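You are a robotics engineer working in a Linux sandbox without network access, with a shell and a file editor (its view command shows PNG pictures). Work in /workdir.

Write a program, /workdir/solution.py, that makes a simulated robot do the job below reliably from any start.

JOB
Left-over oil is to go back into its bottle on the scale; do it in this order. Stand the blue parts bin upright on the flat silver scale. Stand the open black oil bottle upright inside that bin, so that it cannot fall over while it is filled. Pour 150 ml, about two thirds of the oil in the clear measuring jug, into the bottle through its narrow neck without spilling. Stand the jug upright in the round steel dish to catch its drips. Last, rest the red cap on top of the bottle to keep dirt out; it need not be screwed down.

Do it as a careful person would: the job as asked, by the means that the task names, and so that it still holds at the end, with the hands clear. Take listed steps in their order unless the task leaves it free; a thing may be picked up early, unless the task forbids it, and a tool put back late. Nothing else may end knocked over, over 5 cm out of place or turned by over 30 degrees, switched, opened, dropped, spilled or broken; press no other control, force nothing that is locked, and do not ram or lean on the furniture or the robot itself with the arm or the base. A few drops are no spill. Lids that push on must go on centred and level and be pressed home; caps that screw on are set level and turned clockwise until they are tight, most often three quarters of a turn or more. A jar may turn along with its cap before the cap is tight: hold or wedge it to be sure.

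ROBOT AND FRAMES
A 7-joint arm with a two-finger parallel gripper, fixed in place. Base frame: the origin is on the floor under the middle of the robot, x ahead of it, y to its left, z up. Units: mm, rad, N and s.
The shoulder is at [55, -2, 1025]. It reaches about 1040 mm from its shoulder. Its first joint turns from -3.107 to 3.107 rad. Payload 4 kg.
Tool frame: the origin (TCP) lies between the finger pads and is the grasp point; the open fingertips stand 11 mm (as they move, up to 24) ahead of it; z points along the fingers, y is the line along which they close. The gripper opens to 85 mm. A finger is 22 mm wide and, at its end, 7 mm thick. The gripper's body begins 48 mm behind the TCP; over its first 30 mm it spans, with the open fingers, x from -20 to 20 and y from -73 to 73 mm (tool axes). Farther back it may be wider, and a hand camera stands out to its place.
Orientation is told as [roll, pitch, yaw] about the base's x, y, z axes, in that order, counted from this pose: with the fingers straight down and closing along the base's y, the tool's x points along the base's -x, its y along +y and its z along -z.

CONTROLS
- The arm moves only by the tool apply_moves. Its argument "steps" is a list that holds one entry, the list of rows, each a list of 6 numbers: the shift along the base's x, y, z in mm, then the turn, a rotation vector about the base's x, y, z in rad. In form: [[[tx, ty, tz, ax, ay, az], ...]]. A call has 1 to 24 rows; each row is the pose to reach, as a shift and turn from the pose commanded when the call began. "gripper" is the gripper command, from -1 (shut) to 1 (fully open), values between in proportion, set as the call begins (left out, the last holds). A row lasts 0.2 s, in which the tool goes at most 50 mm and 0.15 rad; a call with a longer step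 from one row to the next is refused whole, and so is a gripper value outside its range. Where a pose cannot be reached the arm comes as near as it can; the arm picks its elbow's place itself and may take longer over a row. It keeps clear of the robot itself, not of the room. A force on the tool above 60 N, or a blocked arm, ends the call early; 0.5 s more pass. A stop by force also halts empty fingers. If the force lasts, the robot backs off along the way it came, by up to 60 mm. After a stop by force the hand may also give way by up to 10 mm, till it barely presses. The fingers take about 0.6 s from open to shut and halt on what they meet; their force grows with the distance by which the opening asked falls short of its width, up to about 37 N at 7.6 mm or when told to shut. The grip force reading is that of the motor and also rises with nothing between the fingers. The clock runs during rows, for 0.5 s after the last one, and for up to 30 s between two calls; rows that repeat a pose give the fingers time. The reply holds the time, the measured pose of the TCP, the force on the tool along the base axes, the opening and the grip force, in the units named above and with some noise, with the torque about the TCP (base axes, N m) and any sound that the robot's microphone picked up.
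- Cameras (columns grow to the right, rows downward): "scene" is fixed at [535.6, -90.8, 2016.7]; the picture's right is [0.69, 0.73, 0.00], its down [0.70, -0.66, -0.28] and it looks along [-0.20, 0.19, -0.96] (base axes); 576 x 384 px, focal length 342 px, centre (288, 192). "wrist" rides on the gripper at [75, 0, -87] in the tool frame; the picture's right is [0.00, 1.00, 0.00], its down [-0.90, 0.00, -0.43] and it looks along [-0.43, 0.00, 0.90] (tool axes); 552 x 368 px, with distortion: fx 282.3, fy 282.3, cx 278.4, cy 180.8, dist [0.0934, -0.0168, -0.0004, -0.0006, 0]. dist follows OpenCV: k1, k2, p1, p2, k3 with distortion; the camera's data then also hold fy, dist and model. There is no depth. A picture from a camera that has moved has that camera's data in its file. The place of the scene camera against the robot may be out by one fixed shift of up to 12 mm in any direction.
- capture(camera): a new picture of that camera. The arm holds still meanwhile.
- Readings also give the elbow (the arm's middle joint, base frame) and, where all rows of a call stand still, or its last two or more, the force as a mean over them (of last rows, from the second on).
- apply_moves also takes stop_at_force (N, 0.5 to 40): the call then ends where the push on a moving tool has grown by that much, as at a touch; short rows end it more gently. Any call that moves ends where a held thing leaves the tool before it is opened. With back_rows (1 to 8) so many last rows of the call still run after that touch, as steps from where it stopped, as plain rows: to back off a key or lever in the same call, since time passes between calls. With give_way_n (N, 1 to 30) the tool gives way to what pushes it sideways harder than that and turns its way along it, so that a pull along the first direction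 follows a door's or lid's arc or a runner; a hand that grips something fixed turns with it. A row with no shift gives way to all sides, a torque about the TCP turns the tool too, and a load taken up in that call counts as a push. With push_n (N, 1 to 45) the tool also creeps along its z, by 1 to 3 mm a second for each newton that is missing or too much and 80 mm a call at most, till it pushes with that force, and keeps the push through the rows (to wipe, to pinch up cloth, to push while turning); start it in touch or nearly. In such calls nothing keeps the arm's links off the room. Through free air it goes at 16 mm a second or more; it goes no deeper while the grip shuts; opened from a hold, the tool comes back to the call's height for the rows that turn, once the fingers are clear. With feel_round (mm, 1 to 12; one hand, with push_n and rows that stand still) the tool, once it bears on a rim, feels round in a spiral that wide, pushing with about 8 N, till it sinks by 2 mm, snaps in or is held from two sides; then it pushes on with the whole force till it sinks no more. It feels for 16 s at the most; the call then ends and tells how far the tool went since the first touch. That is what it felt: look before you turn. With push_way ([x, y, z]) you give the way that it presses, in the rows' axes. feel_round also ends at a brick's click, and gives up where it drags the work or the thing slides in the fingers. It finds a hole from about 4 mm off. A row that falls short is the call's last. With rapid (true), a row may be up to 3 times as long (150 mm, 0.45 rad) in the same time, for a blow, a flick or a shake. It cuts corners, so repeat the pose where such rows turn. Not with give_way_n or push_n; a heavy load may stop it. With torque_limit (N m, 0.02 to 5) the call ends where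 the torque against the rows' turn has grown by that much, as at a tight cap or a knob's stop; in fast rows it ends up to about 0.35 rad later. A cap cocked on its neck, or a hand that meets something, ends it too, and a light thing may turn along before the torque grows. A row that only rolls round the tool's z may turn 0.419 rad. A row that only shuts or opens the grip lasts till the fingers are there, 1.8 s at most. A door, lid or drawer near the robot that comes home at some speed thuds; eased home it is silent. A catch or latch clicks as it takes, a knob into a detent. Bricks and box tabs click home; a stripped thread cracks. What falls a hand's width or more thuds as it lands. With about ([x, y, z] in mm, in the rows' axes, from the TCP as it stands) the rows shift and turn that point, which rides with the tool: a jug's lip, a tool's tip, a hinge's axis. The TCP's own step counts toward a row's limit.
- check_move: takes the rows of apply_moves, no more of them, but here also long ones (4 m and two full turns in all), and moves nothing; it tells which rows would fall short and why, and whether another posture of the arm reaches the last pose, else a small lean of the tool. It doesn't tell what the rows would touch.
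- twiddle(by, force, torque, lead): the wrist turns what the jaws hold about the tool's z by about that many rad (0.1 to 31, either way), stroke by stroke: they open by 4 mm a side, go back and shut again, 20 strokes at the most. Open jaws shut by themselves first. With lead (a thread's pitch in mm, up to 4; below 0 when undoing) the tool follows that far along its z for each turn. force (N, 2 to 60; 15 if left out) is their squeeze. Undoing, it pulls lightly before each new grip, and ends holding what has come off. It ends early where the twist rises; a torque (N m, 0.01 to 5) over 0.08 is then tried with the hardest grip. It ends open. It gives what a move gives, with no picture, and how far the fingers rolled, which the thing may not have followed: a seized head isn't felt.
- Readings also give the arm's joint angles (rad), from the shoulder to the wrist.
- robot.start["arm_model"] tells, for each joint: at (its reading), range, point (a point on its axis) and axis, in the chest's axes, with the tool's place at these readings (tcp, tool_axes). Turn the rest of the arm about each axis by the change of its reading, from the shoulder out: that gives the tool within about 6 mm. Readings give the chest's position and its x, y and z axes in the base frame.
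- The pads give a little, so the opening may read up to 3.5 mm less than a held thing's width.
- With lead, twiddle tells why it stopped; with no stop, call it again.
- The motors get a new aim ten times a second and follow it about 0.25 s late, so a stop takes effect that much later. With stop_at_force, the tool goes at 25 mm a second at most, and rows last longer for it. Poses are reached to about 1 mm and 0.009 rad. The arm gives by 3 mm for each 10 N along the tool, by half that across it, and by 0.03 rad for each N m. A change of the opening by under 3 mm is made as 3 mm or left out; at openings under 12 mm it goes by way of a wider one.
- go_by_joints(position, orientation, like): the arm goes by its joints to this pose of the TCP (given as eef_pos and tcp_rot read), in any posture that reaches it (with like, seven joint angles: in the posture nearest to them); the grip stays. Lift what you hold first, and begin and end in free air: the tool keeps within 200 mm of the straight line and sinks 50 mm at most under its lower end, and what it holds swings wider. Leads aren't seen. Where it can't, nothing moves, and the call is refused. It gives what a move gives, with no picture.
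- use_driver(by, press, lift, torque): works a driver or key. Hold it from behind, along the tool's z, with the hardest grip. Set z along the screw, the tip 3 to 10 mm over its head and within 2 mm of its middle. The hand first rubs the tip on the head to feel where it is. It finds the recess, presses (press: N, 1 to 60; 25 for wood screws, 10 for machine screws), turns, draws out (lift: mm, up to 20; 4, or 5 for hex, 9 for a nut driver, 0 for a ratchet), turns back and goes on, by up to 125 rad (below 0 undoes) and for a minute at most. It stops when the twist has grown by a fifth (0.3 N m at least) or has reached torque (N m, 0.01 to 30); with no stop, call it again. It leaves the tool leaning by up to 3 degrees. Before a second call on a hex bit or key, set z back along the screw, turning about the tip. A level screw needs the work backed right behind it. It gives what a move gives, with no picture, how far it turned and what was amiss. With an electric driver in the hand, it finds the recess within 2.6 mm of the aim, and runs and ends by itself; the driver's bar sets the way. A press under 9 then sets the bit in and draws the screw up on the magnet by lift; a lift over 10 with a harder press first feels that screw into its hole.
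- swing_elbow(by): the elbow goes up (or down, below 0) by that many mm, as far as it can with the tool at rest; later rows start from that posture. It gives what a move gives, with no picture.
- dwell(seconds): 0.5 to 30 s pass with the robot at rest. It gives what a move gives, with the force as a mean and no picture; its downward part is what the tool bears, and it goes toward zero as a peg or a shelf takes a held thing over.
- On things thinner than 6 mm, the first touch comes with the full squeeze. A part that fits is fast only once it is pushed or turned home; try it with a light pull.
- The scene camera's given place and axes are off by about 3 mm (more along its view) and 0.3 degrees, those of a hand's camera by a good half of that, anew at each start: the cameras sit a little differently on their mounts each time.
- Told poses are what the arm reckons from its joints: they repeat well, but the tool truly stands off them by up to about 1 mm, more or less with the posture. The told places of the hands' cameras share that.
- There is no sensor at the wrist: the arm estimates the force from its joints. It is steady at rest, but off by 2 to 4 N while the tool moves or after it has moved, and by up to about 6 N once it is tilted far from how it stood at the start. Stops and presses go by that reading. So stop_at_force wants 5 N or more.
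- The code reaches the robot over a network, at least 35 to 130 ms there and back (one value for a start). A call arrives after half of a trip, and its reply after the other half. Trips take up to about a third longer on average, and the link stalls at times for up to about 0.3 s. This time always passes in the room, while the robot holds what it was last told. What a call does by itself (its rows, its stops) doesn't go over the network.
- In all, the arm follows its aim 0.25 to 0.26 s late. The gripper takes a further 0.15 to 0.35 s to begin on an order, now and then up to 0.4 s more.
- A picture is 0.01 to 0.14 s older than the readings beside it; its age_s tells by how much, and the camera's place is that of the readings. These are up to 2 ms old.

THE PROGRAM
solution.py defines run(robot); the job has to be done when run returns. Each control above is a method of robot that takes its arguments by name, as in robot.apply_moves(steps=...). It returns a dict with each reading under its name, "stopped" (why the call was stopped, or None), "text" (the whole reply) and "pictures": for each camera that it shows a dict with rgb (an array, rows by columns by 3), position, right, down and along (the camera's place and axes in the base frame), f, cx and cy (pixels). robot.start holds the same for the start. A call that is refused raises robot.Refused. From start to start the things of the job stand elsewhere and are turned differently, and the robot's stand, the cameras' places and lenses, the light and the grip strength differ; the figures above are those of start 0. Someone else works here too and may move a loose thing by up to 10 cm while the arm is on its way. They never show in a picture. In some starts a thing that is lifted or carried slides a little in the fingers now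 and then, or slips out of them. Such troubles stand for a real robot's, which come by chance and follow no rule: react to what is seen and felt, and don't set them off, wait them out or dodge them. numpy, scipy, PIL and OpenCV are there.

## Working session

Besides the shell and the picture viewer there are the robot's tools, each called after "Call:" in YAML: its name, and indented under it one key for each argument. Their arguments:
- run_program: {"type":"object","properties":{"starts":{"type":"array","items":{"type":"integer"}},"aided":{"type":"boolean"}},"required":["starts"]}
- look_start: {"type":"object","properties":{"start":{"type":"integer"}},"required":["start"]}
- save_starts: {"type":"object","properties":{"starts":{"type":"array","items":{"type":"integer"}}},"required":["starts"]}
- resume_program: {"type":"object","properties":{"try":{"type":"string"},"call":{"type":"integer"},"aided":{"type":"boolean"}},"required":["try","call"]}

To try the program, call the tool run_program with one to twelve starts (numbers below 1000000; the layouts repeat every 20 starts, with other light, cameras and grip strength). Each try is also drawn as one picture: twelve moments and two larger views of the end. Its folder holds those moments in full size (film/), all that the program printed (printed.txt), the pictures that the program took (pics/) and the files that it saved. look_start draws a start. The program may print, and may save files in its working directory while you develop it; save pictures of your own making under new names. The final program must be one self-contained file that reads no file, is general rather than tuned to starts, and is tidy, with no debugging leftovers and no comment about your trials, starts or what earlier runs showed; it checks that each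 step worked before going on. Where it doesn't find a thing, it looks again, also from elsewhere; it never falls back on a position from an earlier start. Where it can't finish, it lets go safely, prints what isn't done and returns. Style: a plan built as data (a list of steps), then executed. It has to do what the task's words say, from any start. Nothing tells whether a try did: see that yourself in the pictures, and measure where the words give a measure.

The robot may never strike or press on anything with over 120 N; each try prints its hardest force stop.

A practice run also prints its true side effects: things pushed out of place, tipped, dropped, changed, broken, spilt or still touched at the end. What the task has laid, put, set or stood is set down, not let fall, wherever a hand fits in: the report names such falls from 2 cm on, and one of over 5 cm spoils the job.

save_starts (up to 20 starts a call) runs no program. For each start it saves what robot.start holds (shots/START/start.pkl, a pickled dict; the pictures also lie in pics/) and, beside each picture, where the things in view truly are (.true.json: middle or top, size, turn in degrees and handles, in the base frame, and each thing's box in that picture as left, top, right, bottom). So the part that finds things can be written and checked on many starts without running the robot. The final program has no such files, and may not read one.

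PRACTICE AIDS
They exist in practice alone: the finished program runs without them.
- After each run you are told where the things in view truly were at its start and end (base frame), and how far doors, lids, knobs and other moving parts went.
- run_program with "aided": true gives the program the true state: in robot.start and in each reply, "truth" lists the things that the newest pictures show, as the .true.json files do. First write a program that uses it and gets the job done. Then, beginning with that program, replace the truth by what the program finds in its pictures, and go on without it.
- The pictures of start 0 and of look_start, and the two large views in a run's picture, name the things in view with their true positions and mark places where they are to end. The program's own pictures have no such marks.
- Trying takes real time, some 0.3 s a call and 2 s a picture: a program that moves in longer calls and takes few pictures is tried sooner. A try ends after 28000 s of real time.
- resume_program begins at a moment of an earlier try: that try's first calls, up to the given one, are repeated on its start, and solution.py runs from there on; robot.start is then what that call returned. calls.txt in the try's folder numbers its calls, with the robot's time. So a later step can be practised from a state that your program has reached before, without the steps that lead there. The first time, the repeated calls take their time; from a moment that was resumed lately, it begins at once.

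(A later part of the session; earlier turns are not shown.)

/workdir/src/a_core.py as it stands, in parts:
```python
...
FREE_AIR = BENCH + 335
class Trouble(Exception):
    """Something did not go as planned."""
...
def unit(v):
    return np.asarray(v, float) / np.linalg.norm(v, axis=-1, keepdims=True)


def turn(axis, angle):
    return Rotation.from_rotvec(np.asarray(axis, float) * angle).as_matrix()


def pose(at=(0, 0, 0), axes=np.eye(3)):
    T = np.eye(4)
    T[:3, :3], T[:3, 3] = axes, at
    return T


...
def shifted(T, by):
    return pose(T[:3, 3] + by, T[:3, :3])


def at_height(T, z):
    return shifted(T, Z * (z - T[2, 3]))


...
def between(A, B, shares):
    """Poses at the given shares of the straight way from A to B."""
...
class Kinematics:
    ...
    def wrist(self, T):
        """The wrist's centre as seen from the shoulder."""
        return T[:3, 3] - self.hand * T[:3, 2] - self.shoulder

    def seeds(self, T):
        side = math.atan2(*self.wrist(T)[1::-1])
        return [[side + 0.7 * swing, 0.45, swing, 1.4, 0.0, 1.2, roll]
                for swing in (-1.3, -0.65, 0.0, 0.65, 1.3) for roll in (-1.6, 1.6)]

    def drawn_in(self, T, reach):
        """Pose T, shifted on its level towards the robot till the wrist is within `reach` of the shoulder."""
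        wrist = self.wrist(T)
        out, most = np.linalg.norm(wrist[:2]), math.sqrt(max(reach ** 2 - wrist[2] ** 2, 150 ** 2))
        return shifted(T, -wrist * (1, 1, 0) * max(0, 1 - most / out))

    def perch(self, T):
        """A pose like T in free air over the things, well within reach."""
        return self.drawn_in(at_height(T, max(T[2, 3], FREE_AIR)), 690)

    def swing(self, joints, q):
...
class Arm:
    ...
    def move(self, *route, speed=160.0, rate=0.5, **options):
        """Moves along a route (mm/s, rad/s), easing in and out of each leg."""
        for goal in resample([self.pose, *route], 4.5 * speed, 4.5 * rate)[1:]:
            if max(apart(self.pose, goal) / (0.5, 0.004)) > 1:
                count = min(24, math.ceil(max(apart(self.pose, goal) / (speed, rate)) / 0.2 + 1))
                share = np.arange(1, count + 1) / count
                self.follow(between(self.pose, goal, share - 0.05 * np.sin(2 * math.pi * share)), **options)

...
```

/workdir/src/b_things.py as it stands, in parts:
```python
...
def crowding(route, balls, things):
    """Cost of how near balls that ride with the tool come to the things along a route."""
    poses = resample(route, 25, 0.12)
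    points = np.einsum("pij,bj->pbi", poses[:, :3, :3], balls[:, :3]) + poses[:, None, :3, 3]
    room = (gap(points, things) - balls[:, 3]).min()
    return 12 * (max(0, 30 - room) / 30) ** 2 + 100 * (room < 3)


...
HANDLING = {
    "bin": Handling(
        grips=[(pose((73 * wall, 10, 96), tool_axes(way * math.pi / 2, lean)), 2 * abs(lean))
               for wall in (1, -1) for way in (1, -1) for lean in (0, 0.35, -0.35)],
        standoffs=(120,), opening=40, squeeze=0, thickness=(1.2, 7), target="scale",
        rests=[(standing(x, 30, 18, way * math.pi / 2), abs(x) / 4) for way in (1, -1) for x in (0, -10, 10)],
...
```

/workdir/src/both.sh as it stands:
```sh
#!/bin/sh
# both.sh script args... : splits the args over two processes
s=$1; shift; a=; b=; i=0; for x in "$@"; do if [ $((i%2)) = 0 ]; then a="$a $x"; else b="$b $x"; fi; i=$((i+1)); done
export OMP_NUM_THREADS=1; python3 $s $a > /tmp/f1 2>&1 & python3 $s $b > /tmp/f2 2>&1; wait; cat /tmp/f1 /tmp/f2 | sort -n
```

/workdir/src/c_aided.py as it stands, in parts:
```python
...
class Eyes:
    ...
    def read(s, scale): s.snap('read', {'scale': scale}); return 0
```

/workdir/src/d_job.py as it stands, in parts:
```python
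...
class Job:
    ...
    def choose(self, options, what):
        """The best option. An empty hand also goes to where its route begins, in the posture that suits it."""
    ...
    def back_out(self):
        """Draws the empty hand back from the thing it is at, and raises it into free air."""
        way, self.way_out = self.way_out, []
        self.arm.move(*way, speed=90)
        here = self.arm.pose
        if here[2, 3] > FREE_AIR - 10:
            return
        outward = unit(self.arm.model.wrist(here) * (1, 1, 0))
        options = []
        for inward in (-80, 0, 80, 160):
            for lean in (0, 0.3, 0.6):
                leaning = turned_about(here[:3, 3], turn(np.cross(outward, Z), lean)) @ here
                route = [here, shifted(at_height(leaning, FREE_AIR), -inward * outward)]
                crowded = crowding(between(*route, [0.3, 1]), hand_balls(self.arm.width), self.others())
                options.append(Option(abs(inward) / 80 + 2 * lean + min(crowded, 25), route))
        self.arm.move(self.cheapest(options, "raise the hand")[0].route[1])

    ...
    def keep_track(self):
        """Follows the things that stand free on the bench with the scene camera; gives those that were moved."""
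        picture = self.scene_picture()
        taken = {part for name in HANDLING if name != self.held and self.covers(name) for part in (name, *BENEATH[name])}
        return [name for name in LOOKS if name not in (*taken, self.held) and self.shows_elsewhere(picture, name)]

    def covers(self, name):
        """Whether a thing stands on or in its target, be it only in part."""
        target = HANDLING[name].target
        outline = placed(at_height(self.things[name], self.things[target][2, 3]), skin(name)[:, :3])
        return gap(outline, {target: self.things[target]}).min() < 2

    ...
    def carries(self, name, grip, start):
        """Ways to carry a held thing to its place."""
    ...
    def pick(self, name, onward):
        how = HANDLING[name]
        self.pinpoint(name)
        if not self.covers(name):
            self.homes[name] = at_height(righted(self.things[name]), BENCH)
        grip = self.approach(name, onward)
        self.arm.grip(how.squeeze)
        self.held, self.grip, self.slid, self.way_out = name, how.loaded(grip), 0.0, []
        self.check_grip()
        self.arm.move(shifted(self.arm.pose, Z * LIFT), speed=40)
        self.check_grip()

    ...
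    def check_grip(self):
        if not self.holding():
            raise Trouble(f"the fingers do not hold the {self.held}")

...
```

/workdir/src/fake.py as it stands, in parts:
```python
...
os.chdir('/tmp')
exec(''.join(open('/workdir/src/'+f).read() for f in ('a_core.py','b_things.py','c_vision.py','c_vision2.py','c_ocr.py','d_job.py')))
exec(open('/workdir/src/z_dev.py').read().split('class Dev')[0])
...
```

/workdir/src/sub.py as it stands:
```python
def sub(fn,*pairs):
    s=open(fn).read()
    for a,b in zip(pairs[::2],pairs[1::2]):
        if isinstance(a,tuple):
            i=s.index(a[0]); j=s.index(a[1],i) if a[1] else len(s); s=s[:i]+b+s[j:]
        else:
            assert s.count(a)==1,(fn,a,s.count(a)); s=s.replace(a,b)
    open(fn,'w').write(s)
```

```bash
cd /workdir/src; export OMP_NUM_THREADS=1; python3 x16.py; python3 - <<'E'
exec(open('sub.py').read())
sub('a_core.py','''        """A pose like T in free air over the things, well within reach."""
        return self.drawn_in(at_height(T, max(T[2, 3], FREE_AIR)), 690)
''','''        """A pose like T in free air over the things, well within reach and not pointing back at the robot."""
        T = self.leaned_out(T, max(0, -T[:3, 2] @ self.outward(T)))
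        return self.drawn_in(at_height(T, max(T[2, 3], FREE_AIR)), 690)
''','''    def seeds(self, T):''','''    def outward(self, T):
        return unit(self.wrist(T) * (1, 1, 0))

    def leaned_out(self, T, angle):
        """Pose T, turned about the TCP so that the fingers point further away from the robot."""
        return pose(T[:3, 3], turn(np.cross(self.outward(T), Z), angle) @ T[:3, :3])

    def seeds(self, T):''')
sub('d_job.py',('        outward = unit(self.arm.model.wrist(here)','                crowded = crowding(between(*route'),'''        model, options = self.arm.model, []
        for inward in (-80, 0, 80, 160):
            for lean in (0, 0.3, 0.6):
                route = [here, shifted(at_height(model.leaned_out(here, lean), FREE_AIR), -inward * model.outward(here))]
''')
E
echo; python3 x16.py
```

```text
[[ -0.51   0.85   0.14 340.98]
 [ -0.84  -0.52   0.12 489.95]
 [  0.18  -0.06   0.98 877.83]
 [  0.     0.     0.     1.  ]] [330.41 468.27 860.  ] [141. 523. 860.]
0 0 1 {'scale': 0, 'bottle': 0, 'jug': 0, 'dish': 0, 'cap': 0, 'robot': 0} 0 [91.]
0 0 1 {'scale': 0, 'bottle': 0, 'jug': 0, 'dish': 0, 'cap': 0, 'robot': 0} 0 [71.75]
0 0 1 {'scale': 0, 'bottle': 0, 'jug': 0, 'dish': 0, 'cap': 0, 'robot': 0} 0 [60.56]
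0 0 1 {'scale': 0, 'bottle': 0, 'jug': 0, 'dish': 0, 'cap': 0, 'robot': 0} 0 [91.75]
0 0 1 {'scale': 0, 'bottle': 0, 'jug': 0, 'dish': 0, 'cap': 0, 'robot': 0} 0 [61.3]
0 0 1 {'scale': 0, 'bottle': 0, 'jug': 0, 'dish': 0, 'cap': 0, 'robot': 0} 0 [72.65]
0 0 1 {'scale': 0, 'bottle': 0, 'jug': 0, 'dish': 0, 'cap': 0, 'robot': 0} 0 [924.43]
0 0 1 {'scale': 0, 'bottle': 0, 'jug': 0, 'dish': 0, 'cap': 0, 'robot': 0} 0 [661.57]
0 0 1 {'scale': 0, 'bottle': 0, 'jug': 0, 'dish': 0, 'cap': 0, 'robot': 0} 0 [972.22]
0 0 1 {'scale': 0, 'bottle': 0, 'jug': 0, 'dish': 0, 'cap': 0, 'robot': 0} 0 [924.93]
0 0 1 {'scale': 0, 'bottle': 0, 'jug': 0, 'dish': 0, 'cap': 0, 'robot': 0} 0 [952.11]
0 0 1 {'scale': 0, 'bottle': 0, 'jug': 0, 'dish': 0, 'cap': 0, 'robot': 0} 0 [768.27]
[ 295.  378. 1195.] [-0.14 -0.12 -0.98] 690 [99.73]
[ 344.  450. 1102.] [-0.14 -0.12 -0.98] 701 [6.34]
[326. 435. 985.] [-0.14 -0.12 -0.98] 625 [4.1]
[ 326.  435. 1025.] [-0.14 -0.12 -0.98] 643 [4.11]
[ 326.  435. 1032.] [-0.14 -0.12 -0.98] 646 [4.11]
[ 200.  478. 1021.] [ 0.  0. -1.] 585 [4.18]
[ 200.  478. 1021.] [ 0.  0. -1.] 585 [4.18]
[200. 478. 956.] [ 0.  0. -1.] 554 [4.18]
[ 291.  381. 1195.] [-0.14 -0.12 -0.98] 690 [98.76]
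[ 418.  573. 1076.] [-0.14 -0.12 -0.98] 813 [757.92]
[400. 558. 958.] [-0.14 -0.12 -0.98] 748 [162.96]
[400. 558. 998.] [-0.14 -0.12 -0.98] 762 [291.55]
[ 373.  516. 1006.] [-0.14 -0.12 -0.98] 718 [5.33]
[  96.  582. 1021.] [ 0.  0. -1.] 658 [4.24]
[  96.  582. 1021.] [ 0.  0. -1.] 658 [4.24]
[ 96. 582. 956.] [ 0.  0. -1.] 631 [4.23]

[[ -0.51   0.85   0.14 340.98]
 [ -0.84  -0.52   0.12 489.95]
 [  0.18  -0.06   0.98 877.83]
 [  0.     0.     0.     1.  ]] [330.41 468.27 860.  ] [141. 523. 860.]
0 0 1 {'scale': 0, 'bottle': 0, 'jug': 0, 'dish': 0, 'cap': 0, 'robot': 0} 0 [4.66]
0 0 1 {'scale': 0, 'bottle': 0, 'jug': 0, 'dish': 0, 'cap': 0, 'robot': 0} 0 [4.28]
0 0 1 {'scale': 0, 'bottle': 0, 'jug': 0, 'dish': 0, 'cap': 0, 'robot': 0} 0 [5.42]
0 0 1 {'scale': 0, 'bottle': 0, 'jug': 0, 'dish': 0, 'cap': 0, 'robot': 0} 0 [5.4]
0 0 1 {'scale': 0, 'bottle': 0, 'jug': 0, 'dish': 0, 'cap': 0, 'robot': 0} 0 [5.97]
0 0 1 {'scale': 0, 'bottle': 0, 'jug': 0, 'dish': 0, 'cap': 0, 'robot': 0} 0 [4.98]
0 0 1 {'scale': 0, 'bottle': 0, 'jug': 0, 'dish': 0, 'cap': 0, 'robot': 0} 0 [919.57]
0 0 1 {'scale': 0, 'bottle': 0, 'jug': 0, 'dish': 0, 'cap': 0, 'robot': 0} 0 [607.83]
0 0 1 {'scale': 0, 'bottle': 0, 'jug': 0, 'dish': 0, 'cap': 0, 'robot': 0} 0 [973.59]
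0 0 1 {'scale': 0, 'bottle': 0, 'jug': 0, 'dish': 0, 'cap': 0, 'robot': 0} 0 [920.34]
0 0 1 {'scale': 0, 'bottle': 0, 'jug': 0, 'dish': 0, 'cap': 0, 'robot': 0} 0 [941.33]
0 0 1 {'scale': 0, 'bottle': 0, 'jug': 0, 'dish': 0, 'cap': 0, 'robot': 0} 0 [752.02]
[ 324.  420. 1195.] [-0.04  0.03 -1.  ] 690 [4.05]
[ 344.  450. 1102.] [-0.14 -0.12 -0.98] 701 [6.34]
[326. 435. 985.] [-0.14 -0.12 -0.98] 625 [4.1]
[ 326.  435. 1025.] [-0.14 -0.12 -0.98] 643 [4.11]
[ 326.  435. 1032.] [-0.14 -0.12 -0.98] 646 [4.11]
[ 200.  478. 1021.] [ 0.  0. -1.] 585 [4.18]
[ 200.  478. 1021.] [ 0.  0. -1.] 585 [4.18]
[200. 478. 956.] [ 0.  0. -1.] 554 [4.18]
[ 319.  423. 1195.] [-0.04  0.03 -1.  ] 690 [4.05]
[ 418.  573. 1076.] [-0.14 -0.12 -0.98] 813 [757.92]
[400. 558. 958.] [-0.14 -0.12 -0.98] 748 [162.96]
[400. 558. 998.] [-0.14 -0.12 -0.98] 762 [291.55]
[ 373.  516. 1006.] [-0.14 -0.12 -0.98] 718 [5.33]
[  96.  582. 1021.] [ 0.  0. -1.] 658 [4.24]
[  96.  582. 1021.] [ 0.  0. -1.] 658 [4.24]
[ 96. 582. 956.] [ 0.  0. -1.] 631 [4.23]
```

```bash
cd /workdir/src; time ./both.sh x15.py 0 1 2 3 4 5 6 7 8 9 10 11 12 13 14 15 16 17 18 19 | cut -c1-230
```

```text
0 22 other sig=0.18 gap=244 mast=0.034 lim=0.18 err=7.7e-06 dq=0.12 elb=1267 | jug sig=0.22 gap=259 mast=0 lim=0.24 err=2.9e-06 dq=0.11 elb=1262 take:1.6+0.5 pour:0.8+0.2 pour:0.0+0.2
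1 22 other sig=0.17 gap=199 mast=0.034 lim=0.16 err=1.6e-05 dq=0.12 elb=1286 | jug sig=0.13 gap=273 mast=0 lim=0.32 err=4.9e-05 dq=0.16 elb=1281 take:1.6+0.6 pour:0.8+0.1 pour:0.0+0.5
2 20 other sig=0.15 gap=245 mast=0 lim=0.21 err=2.5e-05 dq=0.14 elb=1245 | jug sig=0.23 gap=279 mast=0 lim=0.16 err=1.3e-06 dq=0.14 elb=1240 take:1.6+0.5 pour:0.8+0.3 pour:0.0+0.2
3 20 other sig=0.18 gap=213 mast=0.27 lim=0 err=0.0015 dq=0.12 elb=1189 | jug sig=0.32 gap=265 mast=0 lim=0.33 err=2.5e-07 dq=0.097 elb=1193 take:1.3+2.3 pour:1.0+0.2 pour:0.0+0.2
4 23 other sig=0.17 gap=214 mast=0.55 lim=0.028 err=9.7e-06 dq=0.12 elb=1189 | jug sig=0.32 gap=265 mast=0 lim=0.33 err=2.5e-07 dq=0.097 elb=1193 take:1.3+2.3 pour:1.0+0.2 pour:0.0+0.2
5 23 other sig=0.15 gap=245 mast=0.0088 lim=0.18 err=5e-05 dq=0.12 elb=1234 | jug sig=0.23 gap=250 mast=0 lim=0.49 err=5.3e-07 dq=0.085 elb=1240 take:1.6+1.7 pour:0.8+0.1 pour:0.0+0.2
6 24 other sig=0.15 gap=198 mast=0.061 lim=0.021 err=5.3e-05 dq=0.13 elb=1253 | jug sig=0.15 gap=273 mast=0 lim=0.25 err=1.2e-05 dq=0.11 elb=1247 take:1.3+0.5 pour:0.5+0.2 pour:0.0+0.2
7 25 other sig=0.15 gap=245 mast=0.063 lim=0.18 err=5e-05 dq=0.12 elb=1234 | jug sig=0.23 gap=250 mast=0 lim=0.49 err=5.4e-07 dq=0.085 elb=1240 take:1.6+1.7 pour:0.8+0.1 pour:0.0+0.2
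8 24 other sig=0.15 gap=198 mast=0.057 lim=0.019 err=5.1e-05 dq=0.12 elb=1253 | jug sig=0.15 gap=273 mast=0 lim=0.25 err=1.2e-05 dq=0.11 elb=1247 take:1.3+0.5 pour:0.5+0.2 pour:0.0+0.2
9 24 other sig=0.18 gap=213 mast=0.28 lim=0 err=0.0011 dq=0.11 elb=1189 | jug sig=0.32 gap=265 mast=0 lim=0.33 err=2.5e-07 dq=0.097 elb=1193 take:1.3+2.3 pour:1.0+0.2 pour:0.0+0.2
10 24 other sig=0.15 gap=198 mast=0 lim=0.13 err=5.4e-05 dq=0.13 elb=1253 | jug sig=0.15 gap=273 mast=0 lim=0.25 err=1.2e-05 dq=0.11 elb=1247 take:1.3+0.5 pour:0.5+0.2 pour:0.0+0.2
11 23 other sig=0.14 gap=199 mast=0.032 lim=0.11 err=0.00011 dq=0.13 elb=1245 | jug sig=0.17 gap=279 mast=0 lim=0.33 err=2.4e-05 dq=0.11 elb=1242 take:1.0+0.4 pour:0.3+0.2 pour:0.0+0.2
12 21 other sig=0.13 gap=213 mast=0.11 lim=0.11 err=4.2e-06 dq=0.13 elb=1247 | jug sig=0.1 gap=234 mast=0 lim=0.19 err=0.00034 dq=0.13 elb=1243 take:1.5+2.3 pour:0.8+0.3 pour:0.0+0.3
13 20 other sig=0.19 gap=244 mast=0.16 lim=0.0089 err=5.5e-06 dq=0.12 elb=1231 | jug sig=0.25 gap=249 mast=0 lim=0.32 err=5.4e-07 dq=0.086 elb=1199 take:1.6+1.2 pour:0.8+0.3 pour:0.0+0.3
14 19 other sig=0.13 gap=199 mast=0.56 lim=0.16 err=8e-05 dq=0.13 elb=1213 | jug sig=0.11 gap=273 mast=0 lim=0.3 err=0.00011 dq=0.12 elb=1208 take:1.3+2.0 pour:0.5+1.4 pour:0.0+1.3
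15 19 other sig=0.18 gap=198 mast=0.098 lim=0.11 err=1.8e-05 dq=0.12 elb=1252 | jug sig=0.16 gap=273 mast=0 lim=0.33 err=1.2e-05 dq=0.11 elb=1248 take:1.0+5.1 pour:0.3+0.3 pour:0.0+0.3
16 19 other sig=0.15 gap=245 mast=0.0073 lim=0.18 err=4.8e-05 dq=0.12 elb=1234 | jug sig=0.24 gap=250 mast=0 lim=0.49 err=5.3e-07 dq=0.085 elb=1240 take:1.6+1.7 pour:0.8+0.1 pour:0.0+0.2
17 20 other sig=0.13 gap=198 mast=0 lim=0.19 err=0.00015 dq=0.14 elb=1194 | jug sig=0.17 gap=279 mast=0 lim=0.33 err=1.4e-05 dq=0.11 elb=1231 take:1.3+1.2 pour:0.5+0.3 pour:0.0+0.3
18 19 other sig=0.13 gap=199 mast=0.068 lim=0.13 err=8.3e-05 dq=0.13 elb=1213 | jug sig=0.11 gap=273 mast=0 lim=0.3 err=0.0001 dq=0.12 elb=1209 take:1.3+2.0 pour:0.5+1.3 pour:0.0+1.3
19 19 other sig=0.15 gap=197 mast=0.42 lim=0.036 err=4.6e-05 dq=0.15 elb=1253 | jug sig=0.13 gap=273 mast=0 lim=0.41 err=5.7e-05 dq=0.11 elb=1248 take:0.9+0.5 pour:0.3+0.3 pour:0.0+0.3
real	3m36.489s
user	7m2.444s
sys	0m0.882s
```

```bash
cd /workdir/src; cat c_vision.py c_vision2.py c_ocr.py
```

```text
# ---------------------------------------------------------------- pictures

class Picture:
    """A camera's picture, split into channels that hardly depend on brightness and colour cast."""

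    def __init__(self, data, hiding=()):
        self.eye = np.array(data["position"], float)
        self.axes = np.array([data["right"], data["down"], data["along"]], float)
        self.focal = np.array([data["f"], data.get("fy", data["f"])])
        self.centre = np.array([data["cx"], data["cy"]]) - 0.5
        self.lens = data.get("dist", (0, 0, 0, 0, 0))
        self.rgb = np.asarray(data["rgb"], np.float32)
        red, green, blue = np.moveaxis(np.log(cv2.GaussianBlur(self.rgb, (0, 0), 0.6) + 15), 2, 0)
        self.channels = {"light": (red + green + blue) / 3, "warm light": red, "cold light": blue, "blue": blue - red,
                         "red": red - green, "yellow": green - blue, "green": green - (red + blue) / 2}
        self.open = np.ones(red.shape, np.float32)
        self.open[:2] = self.open[-2:] = self.open[:, :2] = self.open[:, -2:] = 0
        for corners in hiding:
            cv2.fillConvexPoly(self.open, cv2.convexHull(np.round(self.project(corners)).astype(np.int32)), 0)
        self.blurred = {}

    def project(self, points):
        local = (points - self.eye) @ self.axes.T
        x, y = np.moveaxis(local[..., :2] / np.maximum(local[..., 2:], 5), -1, 0)
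        k1, k2, p1, p2, k3 = self.lens
        r2 = np.minimum(x * x + y * y, 2.5)
        gain = 1 + r2 * (k1 + r2 * (k2 + r2 * k3))
        bent = [x * gain + 2 * p1 * x * y + p2 * (r2 + 2 * x * x), y * gain + p1 * (r2 + 2 * y * y) + 2 * p2 * x * y]
        return np.stack(bent, -1) * self.focal + self.centre

    def zoom(self, point):
        """Pixels to the mm at a point."""
        return self.focal[0] / max((point - self.eye) @ self.axes[2], 40)

    def grain(self, point, size=0.8):
        """The blur, in pixels, that suits details of a size in mm at a point."""
        return max(0.75, round(4 * size * self.zoom(point)) / 4)

    @staticmethod
    def sample(image, pixels):
        flat = pixels.astype(np.float32).reshape(-1, pixels.shape[-2], 2)
        return cv2.remap(image, flat, None, cv2.INTER_LINEAR).reshape(pixels.shape[:-1] + image.shape[2:])

    def channel(self, name, blur):
        if (name, blur) not in self.blurred:
            self.blurred[name, blur] = cv2.GaussianBlur(self.channels[name], (0, 0), blur)
        return self.blurred[name, blur]

    def normals(self, T, stroke):
        """Where a stroke of a thing at pose T lies in the picture, and the way outwards from it."""
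        pixels = self.project(placed(T, stroke.points))
        along = unit(self.project(placed(T, stroke.points + stroke.tangents)) - pixels + 1e-9)
        return pixels, np.stack([-along[:, 1], along[:, 0]], 1)

    def contrast(self, cue, pixels, normals, blur):
        """How clearly the picture shows a cue at these places; about 1 or more where it is plain."""
        image, reach = self.channel(cue.channel, blur), (blur + 0.8) * normals
        inside, outside = self.sample(image, pixels - reach), self.sample(image, pixels + reach)
        if cue.kind == "line":
            return (self.sample(image, pixels) - (inside + outside) / 2 - 0.3 * np.abs(inside - outside)) / cue.size
        return np.abs(inside - outside) / cue.size if cue.kind == "edge" else (inside - outside) / cue.size

    def sharpness(self, cue, pixels, normals, blur):
        """From 0 to 1, how far a cue is plain, peaks at these very places, and runs along the contour."""
        here, before, beyond = (np.maximum(self.contrast(cue, pixels + step * (blur + 2) * normals, normals, blur), 0)
                                for step in (0, -1, 1))
        askew = np.abs(self.contrast(cue, pixels, normals[:, ::-1] * (1, -1), blur))
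        return np.tanh(1.5 * here) * np.clip(1.5 - (np.maximum(before, beyond) + 1.8 * askew) / (here + 1e-6), 0, 1)


# ---------------------------------------------------------------- how the things look

@dataclass(frozen=True)
class Cue:
    """A "step" of this size from outside to inside, an "edge" either way, or a thin "line"."""
    channel: str
    size: float
    kind: str = "step"


@dataclass
class Stroke:
    """Points along a contour in a thing's frame; seen from the camera, its inside lies to the left."""
    cue: Cue
    points: np.ndarray
    tangents: np.ndarray
    weight: float = 1.0
    exact: bool = True


def closed(line):
    return np.vstack([line, line[:1]])


def loop(cue, corners, count, steps=None, **more):
    points = spaced(closed(corners), 3 * count, steps)
    return Stroke(cue, points[1::3], unit(points[2::3] - points[::3]), **more)


def ring(radius, z, x=0.0):
    return rounded(radius, radius, radius, z, 48, x)


def block(*ranges):
    return np.stack(np.meshgrid(*ranges), -1).reshape(-1, 3).astype(float)


def silhouette(cue, parts, eye, count, **more):
    """The outline of a union of convex parts, as seen from `eye`."""
    along = unit(np.vstack(parts).mean(0) - eye)
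    right = unit(np.cross(along, (0.3, 0.9, 0.1)))
    axes = np.array([right, np.cross(along, right), along])

    def flat(points):
        local = (points - eye) @ axes.T
        return 1000 * local[:, :2] / np.maximum(local[:, 2:], 5)

    rims = [part[cv2.convexHull(flat(part).astype(np.float32), clockwise=True, returnPoints=False)[:, 0]]
            for part in parts]
    steps = [steps_along(closed(flat(rim))) for rim in rims]
    points, tangents = [], []
    for i, rim in enumerate(rims):
        outline = loop(cue, rim, math.ceil(count * sum(steps[i]) / max(map(sum, steps))), steps[i])
        free = np.ones(len(outline.points), bool)
        for other in rims[:i] + rims[i + 1:]:
            corners = flat(other)
            sides, to = unit(np.roll(corners, -1, 0) - corners), flat(outline.points)[:, None] - corners
            free &= (sides[:, 0] * to[..., 1] - sides[:, 1] * to[..., 0]).max(1) > -0.5
        points.append(outline.points[free])
        tangents.append(outline.tangents[free])
    return Stroke(cue, np.vstack(points), np.vstack(tangents), **more)


BIN_WALLS = [np.vstack([block((64 * side, 75 * side), (-113.5, 113.5), 0), block((64 * side, 74.5 * side), (-117, 117), 124.5)])
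             for side in (-1, 1)]
BIN_WALLS += [np.vstack([block((-75, 75), 113.5, 0), block((-74.5, 74.5), (112, 117), 124.5)]),
              np.vstack([block((-75, 75), (-113.5, 113.5), 0), block((-74, 74), (-117, 114), 67)])]
BOTTLE_BODY = np.vstack([rounded(*section, 48) for section in
                         [(51, 24, 16, 0), (54, 26, 18, 8), (55.5, 28.5, 19, 141), (55.5, 25.5, 19, 157), (38, 22.5, 18, 175),
                          (22, 19, 18, 190)]])
BOTTLE_NECK = np.vstack([ring(17, 188), ring(17, 210)])
CAP_SHELL = np.vstack([ring(20.3, 0), ring(20.3, 19), ring(18.3, 22)])
JUG_HANDLE = [np.vstack([block(58, (-10, 10), (127, 139)), block(89, (-10, 10), (125, 134)), block(98, (-10, 10), 122.5)]),
              np.vstack([block((90.5, 99), (-10, 10), 122.5), block((88, 95.5), (-6, 6), 36)])]


def jug_rim():
    angle = all_round(120)
    radius = 59.3 + 11.2 * np.exp(-((angle - math.pi) / 0.3) ** 2)
    return np.stack([radius * np.cos(angle), radius * np.sin(angle), np.full(120, 145.0)], 1)


def bin_strokes(eye):
    return [silhouette(Cue("blue", 0.35), BIN_WALLS, eye, 70)]


def scale_strokes(eye):
    display, button = rounded(30, 12, 0.1, 18, 40, 1) + (0, -86, 0), ring(9, 21, 56) + (0, -86, 0)
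    return [loop(Cue("light", 0.3), rounded(84, 108.6, 14, 18, 120), 70),
            loop(Cue("green", 0.05), display, 14, weight=0.2, exact=False),
            loop(Cue("light", -0.4), button, 8, weight=0.2)]


def bottle_strokes(eye):
    return [silhouette(Cue("cold light", -0.3), [BOTTLE_BODY, BOTTLE_NECK], eye, 60),
            loop(Cue("cold light", -0.2), ring(16.5, 210), 36, weight=0.6)]


def jug_strokes(eye):
    return [loop(Cue("light", 0.03, "line"), jug_rim(), 120),
            silhouette(Cue("light", 0.08, "edge"), JUG_HANDLE, eye, 30, weight=0.3, exact=False),
            silhouette(Cue("yellow", 0.2), [np.vstack([ring(47, 3), ring(48.3, 31)])], eye, 40, weight=0.7, exact=False)]


def dish_strokes(eye):
    return [loop(Cue("light", 0.25), ring(75.5, 41), 60), loop(Cue("light", 0.15, "edge"), ring(63, 14), 40, weight=0.4)]


def cap_strokes(eye):
    return [silhouette(Cue("red", 0.3), [CAP_SHELL], eye, 48)]


@dataclass(frozen=True)
class Looks:
    strokes: Callable     # the contours for an eye at a given place in the thing's frame
    patch: Cue            # the patch of colour by which it is spotted, with its radius and height
    radius: float
    height: float
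    detail: float         # the size of what a first, coarse search has to make out
    period: float         # the turn after which it looks the same; 0 for a round thing
    sure: float           # the match from which a fit is believed


LOOKS = {
    "bin": Looks(bin_strokes, Cue("blue", 0.35), 100, 100, 4, 2 * math.pi, 0.42),
    "scale": Looks(scale_strokes, Cue("light", 0.4), 95, 18, 4, 2 * math.pi, 0.55),
    "bottle": Looks(bottle_strokes, Cue("warm light", -0.8), 42, 130, 2, math.pi, 0.38),
    "jug": Looks(jug_strokes, Cue("yellow", 0.4), 48, 25, 1.2, 2 * math.pi, 0.22),
    "dish": Looks(dish_strokes, Cue("light", 0.4), 70, 20, 2, 0, 0.3),
    "cap": Looks(cap_strokes, Cue("red", 0.3), 21, 15, 2, 0, 0.45),
}


def strokes_of(name, T, picture):
    return [s for s in LOOKS[name].strokes(placed(inverse(T), picture.eye)) if len(s.points)]


# ---------------------------------------------------------------- fitting shapes to pictures

class Fit(NamedTuple):
    match: float
    pose: np.ndarray


def match_of(fit):
    return fit.match


def grid(spread, step, first=X, second=Y):
    """Shifts that fill a disc."""
    line = np.arange(-(spread // step), spread // step + 1) * step
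    a, b = np.meshgrid(line, line)
    inside = np.hypot(a, b) <= spread
    return np.outer(a[inside], first) + np.outer(b[inside], second)


def likeness(picture, name, T, shifts, blur):
    """A rough measure of how well a thing's contours suit the picture, for each shift of pose T."""
    total = np.zeros(len(shifts))
    for stroke in strokes_of(name, T, picture):
        pixels = picture.project(placed(T, stroke.points) + shifts[:, None])
        plain = np.tanh(picture.contrast(stroke.cue, pixels, picture.normals(T, stroke)[1], blur))
        seen = picture.sample(picture.open, pixels)
        total += stroke.weight * (seen * plain + (1 - seen) * 0.15).mean(1)
    return total


def match(picture, name, T):
    """From 0 to 1, how much of a thing's contours shows exactly where pose T puts it."""
    shown = open_share = weight = 0.0
    for stroke in strokes_of(name, T, picture):
        pixels, normals = picture.normals(T, stroke)
        seen = picture.sample(picture.open, pixels)
        sharp = picture.sharpness(stroke.cue, pixels, normals, picture.grain(placed(T, stroke.points[0])))
        shown += stroke.weight * (seen * sharp).mean()
        open_share += stroke.weight * seen.mean()
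        weight += stroke.weight
    return shown / max((open_share + weight / 2) / 1.5, 0.6 * weight)


def refine(picture, name, T, freedoms):
    """Draws a thing's contours onto the edges near them. `freedoms` are small moves of the pose, of about 1 mm."""
    for reach in (4, 4, 3, 2, 2):
        rows, misses = [], []
        for stroke in strokes_of(name, T, picture):
            pixels, normals = picture.normals(T, stroke)
            blur = picture.grain(placed(T, stroke.points[0]))
            across = np.arange(-reach, reach + 0.1, 0.25)
            probes = pixels + max(1, blur) * across[:, None, None] * normals
            plain = picture.contrast(stroke.cue, probes, normals, blur) * (picture.sample(picture.open, probes).min(0) > 0.9)
            peak = (plain * np.exp(-0.5 * (across / reach) ** 2)[:, None]).argmax(0)
            near = np.maximum(plain - 0.6 * plain[peak, np.arange(len(peak))], 0) * (abs(across[:, None] - across[peak]) < 1.6)
            miss = across @ near / (near.sum(0) + 1e-9)
            weight = np.tanh(np.maximum(plain.max(0), 0)) * (1 if stroke.exact else 0.2) / (1 + (2 * miss / reach) ** 2)
            weight = np.sqrt(weight * stroke.weight / len(peak))
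            rows.append(weight[:, None] * np.stack([((picture.project(placed(free(T, 1), stroke.points)) - pixels)
                                                     * normals).sum(1) for free in freedoms], 1))
            misses.append(weight * miss * max(1, blur))
        J = np.vstack(rows)
        amounts = np.linalg.solve(J.T @ J + 1e-3 * np.eye(len(freedoms)), J.T @ np.concatenate(misses))
        for free, amount in zip(freedoms, amounts):
            T = free(T, amount)
    return T


def sliding(way):
    return lambda T, amount: shifted(T, amount * way)


def turning(axis):
    return lambda T, amount: turned_about(T[:3, 3], turn(axis, amount / 70)) @ T


def settle(picture, name, T):
    """The fit of a standing thing at about pose T. Its distance is left free, as the camera's place is not exact."""
    sight = top_of(name, T) - picture.eye
    freedoms = [sliding(X), sliding(Y), sliding(unit(sight) / 2)] + [turning(Z)] * bool(LOOKS[name].period)
    fitted = refine(picture, name, T, freedoms)
    sunk = sight * (fitted[2, 3] - T[2, 3]) / sight[2]
    off_level = np.linalg.norm(sunk) / (6 + 0.025 * np.linalg.norm(sight))
    return Fit(match(picture, name, fitted) / (1 + off_level ** 4), shifted(fitted, -sunk))


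def leaning(picture, name, T):
    """The best fit of a thing that leans, as on an edge, with its top about where pose T puts it."""
    top = top_of(name, T)
    blur, shifts = picture.grain(top, LOOKS[name].detail), grid(40, 2)
    poses = [turned_about(top, turn(turn(Z, way) @ X, angle)) @ shifted(T, 50 * angle * Z)
             for way in all_round(12) for angle in (0.1, 0.2, 0.3)]
    scores = np.array([likeness(picture, name, S, shifts, blur) for S in poses])
    freedoms = [free(axis) for free in (sliding, turning) for axis in (X, Y, Z)]
    fits = [refine(picture, name, refine(picture, name, shifted(poses[i], shifts[scores[i].argmax()]), freedoms), freedoms)
            for i in np.argsort(-scores.max(1))[:3]]
    return max((Fit(match(picture, name, S), S) for S in fits), key=match_of)


def locate(picture, name, start, spread):
    """The best fit of a standing thing, turned any way, within a distance of `start`."""
    looks = LOOKS[name]
    top = top_of(name, start)
    blur = picture.grain(top, looks.detail)
    shifts = grid(spread, 1.5 * max(blur, 1) / picture.zoom(top))
    poses = [start @ standing(0, 0, 0, yaw) for yaw in np.arange(0, looks.period + 0.01, 0.08)]
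    scores = np.array([likeness(picture, name, T, shifts, blur) for T in poses])
    best = scores.max(1)
    peaks = sorted(np.flatnonzero(best == ndimage.maximum_filter(best, 5, mode="wrap")), key=lambda i: -best[i])
    fits = [settle(picture, name, shifted(poses[i], shifts[scores[i].argmax()])) for i in peaks[:3]]
    return max(fits, key=match_of)


def spots(picture, name, centre, spread, count):
    """Places on the level of `centre` where a patch of a thing's colour and size shows, the plainest first."""
    looks = LOOKS[name]
    line = np.arange(-spread - 2 * looks.radius, spread + 2 * looks.radius, looks.radius / 5)
    places = centre + line[:, None, None] * X + line[:, None] * Y
    pixels = picture.project(places + looks.height * Z)
    seen, channel = picture.sample(picture.open, pixels), picture.channel(looks.patch.channel, 1.0)
    values = np.tanh((picture.sample(channel, pixels) - np.median(channel[picture.open > 0])) / looks.patch.size) * seen
    patch = ndimage.gaussian_filter(values, 2.5) - 0.8 * ndimage.gaussian_filter(values, 7)
    peaks = (patch == ndimage.maximum_filter(patch, 7)) & (patch > 0.05)
    peaks &= np.linalg.norm(places - centre, axis=-1) < spread
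    return places[peaks][np.argsort(-patch[peaks])[:count]]


def finger_blocks(tool, opening):
    """Convex pieces that cover the gripper as the wrist camera sees it."""
    half = opening / 2
    tip = 25 - 13 * (opening / 85) ** 2
    pieces = [block((-22, 22), (-66, 66), (-75, -47))]
    for side in (-1, 1):
        pieces += [block((-12, 12), (side * (half - 1), side * (half + 9)), (tip - 40, tip + 1)),
                   block((-14, 14), (side * (half + 4), side * (half + 18)), (tip - 62, tip - 28)),
                   np.vstack([block((-20, 20), (side * (half + 6), side * (half + 27)), tip - 47),
                              block((-20, 20), (side * 12, side * 66), -68)])]
    return [placed(tool, piece) for piece in pieces]


def arm_blocks(model, joints):
    """Convex pieces that cover the arm as the scene camera sees it."""
    at, _, points, _ = model.forward(joints[None])
    places = [points[0, 0] - 100 * Z, points[0, 1], points[0, 3], points[0, 5], at[0]]
    ball = np.vstack([ring(62, 0), ring(40, 50), ring(40, -50)])
    mast = np.vstack([ring(50, 0), ring(50, 1750)]) + np.append(MAST, 0)
    return [np.vstack([a + ball, b + ball]) for a, b in zip(places, places[1:])] + [mast]


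def sightings(picture, name, centre, spread, count):
    """The likeliest places for a thing within `spread` of `centre`, the best first."""
    found = [locate(picture, name, pose(place), max(8 + 0.4 * LOOKS[name].radius, 15 / picture.zoom(place)))
             for place in spots(picture, name, centre, spread, count)]
    return sorted(found, key=match_of, reverse=True)


def best_fit(picture, name, near):
    """The best place for a standing thing at or round about the pose `near`."""
    return max([locate(picture, name, near, 22), *sightings(picture, name, near[:3, 3], 220, 3)], key=match_of)


def best_stance(picture, name, near, levels):
    """The best fit of a thing that stands on one of the levels (likeliest the first), or else leans."""
    best = best_fit(picture, name, at_height(near, levels[0]))
    if best.match > LOOKS[name].sure + 0.2:
        return best
    others = (best_fit(picture, name, at_height(near, level)) for level in levels[1:])
    best = max([best] + [fit for fit in others if fit.match > 1.15 * best.match], key=match_of)
    tipped = max((leaning(picture, name, T) for T in (near, best.pose)), key=match_of)
    leans = LOOKS[name].period and tipped.pose[2, 2] < UPRIGHT and tipped.match > best.match + 0.08
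    return tipped if leans else best


# ---------------------------------------------------------------- reading the display

# Bold sans-serif signs as the path of a pen (x, y, x, y, ...), in hundredths of the type size.
SIGNS = {
    "0": (28, 5, 16, 9, 11, 23, 11, 46, 16, 60, 28, 64, 39, 59, 45, 46, 45, 24, 39, 10, 28, 5),
    "1": (12, 54, 30, 65, 30, 5, 14, 5, 45, 6),
    "2": (11, 55, 15, 61, 28, 64, 40, 60, 44, 48, 39, 38, 16, 18, 8, 6, 45, 5),
    "3": (10, 55, 17, 62, 29, 65, 40, 61, 45, 51, 37, 37, 26, 35, 39, 32, 47, 20, 41, 7, 28, 4, 15, 7, 9, 15),
    "4": (40, 3, 40, 64, 34, 63, 4, 21, 49, 19),
    "5": (43, 66, 12, 66, 12, 37, 21, 40, 31, 42, 44, 36, 48, 23, 40, 8, 28, 6, 16, 7, 10, 15),
    "6": (44, 58, 38, 62, 28, 64, 16, 58, 10, 44, 9, 25, 16, 8, 30, 3, 42, 9, 48, 23, 40, 34, 29, 38, 19, 37, 12, 27),
    "7": (9, 63, 47, 62, 33, 39, 24, 20, 21, 4),
    "8": (27, 35, 16, 40, 10, 52, 16, 62, 28, 65, 40, 62, 45, 52, 37, 38, 26, 36, 17, 35, 8, 19, 15, 7, 28, 4, 41, 7, 47, 20, 38, 34, 29, 37),
    "9": (11, 12, 18, 6, 28, 4, 40, 10, 45, 24, 45, 44, 40, 60, 26, 65, 14, 61, 9, 46, 14, 33, 26, 30, 38, 32, 44, 42),
    "g": (46, 38, 38, 46, 25, 49, 14, 43, 10, 28, 15, 10, 25, 5, 38, 8, 47, 17, 48, 48, 49, 1, 43, -13, 28, -16, 14, -11),
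}
PEN, DIGIT_PITCH, SPACE_PITCH = 12, 55.6, 27.8
TEXT_WIDTH = 51.0     # on the display, in mm
TYPE_SIZE = 50        # in pixels, as the text is drawn to be compared


def drawn_sign(sign, blur):
    sheet = np.zeros((104, 64), np.uint8)
    path = np.reshape(SIGNS[sign], (-1, 2)) * (1, -1) + (4, 78)
    cv2.polylines(sheet, [path], False, 255, PEN)
    sheet = cv2.GaussianBlur(sheet.astype(np.float32), (0, 0), blur)
    return cv2.resize(sheet[8:] if sign == "g" else sheet[2:86], None, fx=0.5, fy=0.5, interpolation=cv2.INTER_AREA)


def ink_on_display(picture, scale, size):
    """The dark strokes on and round the display, seen square on, for a type size in mm."""
    across, up = np.arange(-38, 38, size / TYPE_SIZE), np.arange(19, -19, -size / TYPE_SIZE)
    pixels = picture.project(placed(scale, DISPLAY + across[:, None] * X + up[:, None, None] * Y))
    grey = cv2.remap(picture.rgb.mean(2), pixels.astype(np.float32), None, cv2.INTER_CUBIC)
    paper = cv2.morphologyEx(cv2.GaussianBlur(grey, (0, 0), 1.5), cv2.MORPH_CLOSE, np.ones((17, 17)))
    return 1 - grey / np.maximum(paper, 10)


def reading(picture, scale, digits, blur):
    """(fit, lead over the next best digit, grams) on the assumption that the display shows so many digits."""
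    size = TEXT_WIDTH / (digits * DIGIT_PITCH + SPACE_PITCH + 61) * 100
    ink = ink_on_display(picture, scale, size)
    fits = {sign: cv2.dilate(cv2.matchTemplate(ink, drawn_sign(sign, blur), cv2.TM_CCOEFF_NORMED), np.ones((1, 3)))
            for sign in SIGNS}
    starts = [round(k * DIGIT_PITCH / 2) for k in range(digits)] + [round((digits * DIGIT_PITCH + SPACE_PITCH) / 2)]
    rows, columns = fits["g"].shape[0] - 3, fits["g"].shape[1] - starts[-1]
    cells = np.array([[fits[str(d)][:rows, x:x + columns] for d in range(10)] for x in starts[:-1]])
    total = cells.max(1).sum(0) + fits["g"][3:, starts[-1]:]
    row, column = np.unravel_index(total.argmax(), total.shape)
    cells = cells[..., row, column]
    ranked = np.sort(cells, 1)
    lead = (1 - ranked[:, -2]) / (1 - ranked[:, -1])
    return ranked[:, -1].min(), lead.min(), int("".join(map(str, cells.argmax(1))))


def grams_shown(picture, scale):
    """The number on the scale's display, or None where it is not plain."""
    fit, lead, grams = max(reading(picture, scale, digits, blur) for digits in (3, 4) for blur in (2, 3.5, 5))
    return grams if fit > 0.8 and lead > 1.5 else None
```

```bash
cd /workdir/src; python3 - <<'E'
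exec(open('sub.py').read())
sub('d_job.py','''        how = HANDLING[name]
        best = self.choose(self.carries(name, self.grip, self.arm.pose), f"carry the {name}")
        self.arm.move(*best.route[1:-1], speed=130)
        self.check_grip()
        if how.target in self.keep_track():
            raise Trouble(f"the {how.target} is no longer where it was")
''','''        how = HANDLING[name]
        self.check_unmoved(how.target)
        best = self.choose(self.carries(name, self.grip, self.arm.pose), f"carry the {name}")
        self.arm.move(*best.route[1:-1], speed=130)
        self.check_grip()
        self.check_unmoved(how.target)
''','''    def covers(self, name):''','''    def check_unmoved(self, name):
        if name in self.keep_track():
            raise Trouble(f"the {name} is no longer where it was")

    def covers(self, name):''')
E
./build.sh; awk 'length>120{print FILENAME": "FNR": "length": "$0}' a_core.py b_things.py c_vision.py c_vision2.py c_ocr.py d_job.py; python3 -m pyflakes ../solution.py 2>&1 | head; python3 - <<'E'
import ast,re,collections
s=open('/workdir/solution.py').read(); t=ast.parse(s); names=set()
for n in ast.walk(t):
    if isinstance(n,(ast.FunctionDef,ast.ClassDef)): names.add(n.name)
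    if isinstance(n,ast.Name) and isinstance(n.ctx,ast.Store): names.add(n.id)
    if isinstance(n,ast.Attribute) and isinstance(n.ctx,ast.Store): names.add(n.attr)
print([n for n in names if len(re.findall(r'\b'+n+r'\b',s))<2])
E
```

```text
1456 /workdir/solution.py
b_things.py: 125: 121:         grips=[(grip_on(BAR, side * math.pi / 2, lean), 8 * (lean - 1.05)) for side in (1, -1) for lean in (1.05, 1.22)],
c_vision.py: 136: 128: BIN_WALLS = [np.vstack([block((64 * side, 75 * side), (-113.5, 113.5), 0), block((64 * side, 74.5 * side), (-117, 117), 124.5)])
c_vision.py: 141: 126:                          [(51, 24, 16, 0), (54, 26, 18, 8), (55.5, 28.5, 19, 141), (55.5, 25.5, 19, 157), (38, 22.5, 18, 175),
c_vision.py: 145: 123: JUG_HANDLE = [np.vstack([block(58, (-10, 10), (127, 139)), block(89, (-10, 10), (125, 134)), block(98, (-10, 10), 122.5)]),
c_vision.py: 174: 121:             silhouette(Cue("yellow", 0.2), [np.vstack([ring(47, 3), ring(48.3, 31)])], eye, 40, weight=0.7, exact=False)]
c_vision.py: 178: 121:     return [loop(Cue("light", 0.25), ring(75.5, 41), 60), loop(Cue("light", 0.15, "edge"), ring(63, 14), 40, weight=0.4)]
c_vision2.py: 55: 125:             plain = picture.contrast(stroke.cue, probes, normals, blur) * (picture.sample(picture.open, probes).min(0) > 0.9)
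c_vision2.py: 57: 127:             near = np.maximum(plain - 0.6 * plain[peak, np.arange(len(peak))], 0) * (abs(across[:, None] - across[peak]) < 1.6)
c_vision2.py: 97: 123:     fits = [refine(picture, name, refine(picture, name, shifted(poses[i], shifts[scores[i].argmax()]), freedoms), freedoms)
c_ocr.py: 15: 142:     "8": (27, 35, 16, 40, 10, 52, 16, 62, 28, 65, 40, 62, 45, 52, 37, 38, 26, 36, 17, 35, 8, 19, 15, 7, 28, 4, 41, 7, 47, 20, 38, 34, 29, 37),
c_ocr.py: 17: 122:     "g": (46, 38, 38, 46, 25, 49, 14, 43, 10, 28, 15, 10, 25, 5, 38, 8, 47, 17, 48, 48, 49, 1, 43, -13, 28, -16, 14, -11),
d_job.py: 86: 121:                 route = [here, shifted(at_height(model.leaned_out(here, lean), FREE_AIR), -inward * model.outward(here))]
d_job.py: 178: 125:         if level_distance(best.pose, T) < 25 or best.match < max(LOOKS[name].sure, locate(picture, name, T, 20).match + 0.1):
d_job.py: 186: 121:         taken = {part for name in HANDLING if name != self.held and self.covers(name) for part in (name, *BENEATH[name])}
d_job.py: 270: 125:             ways.append(Option(crowded + (height - lowest) / 100 + 0.3 * apart(here, goal)[1], [start, *route, goal @ grip]))
d_job.py: 452: 121:         """Holds the jug ready beside the mouth; gives the way that it faces. An awkward posture calls for a new grip."""
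python3.13: No module named pyflakes
[]
```

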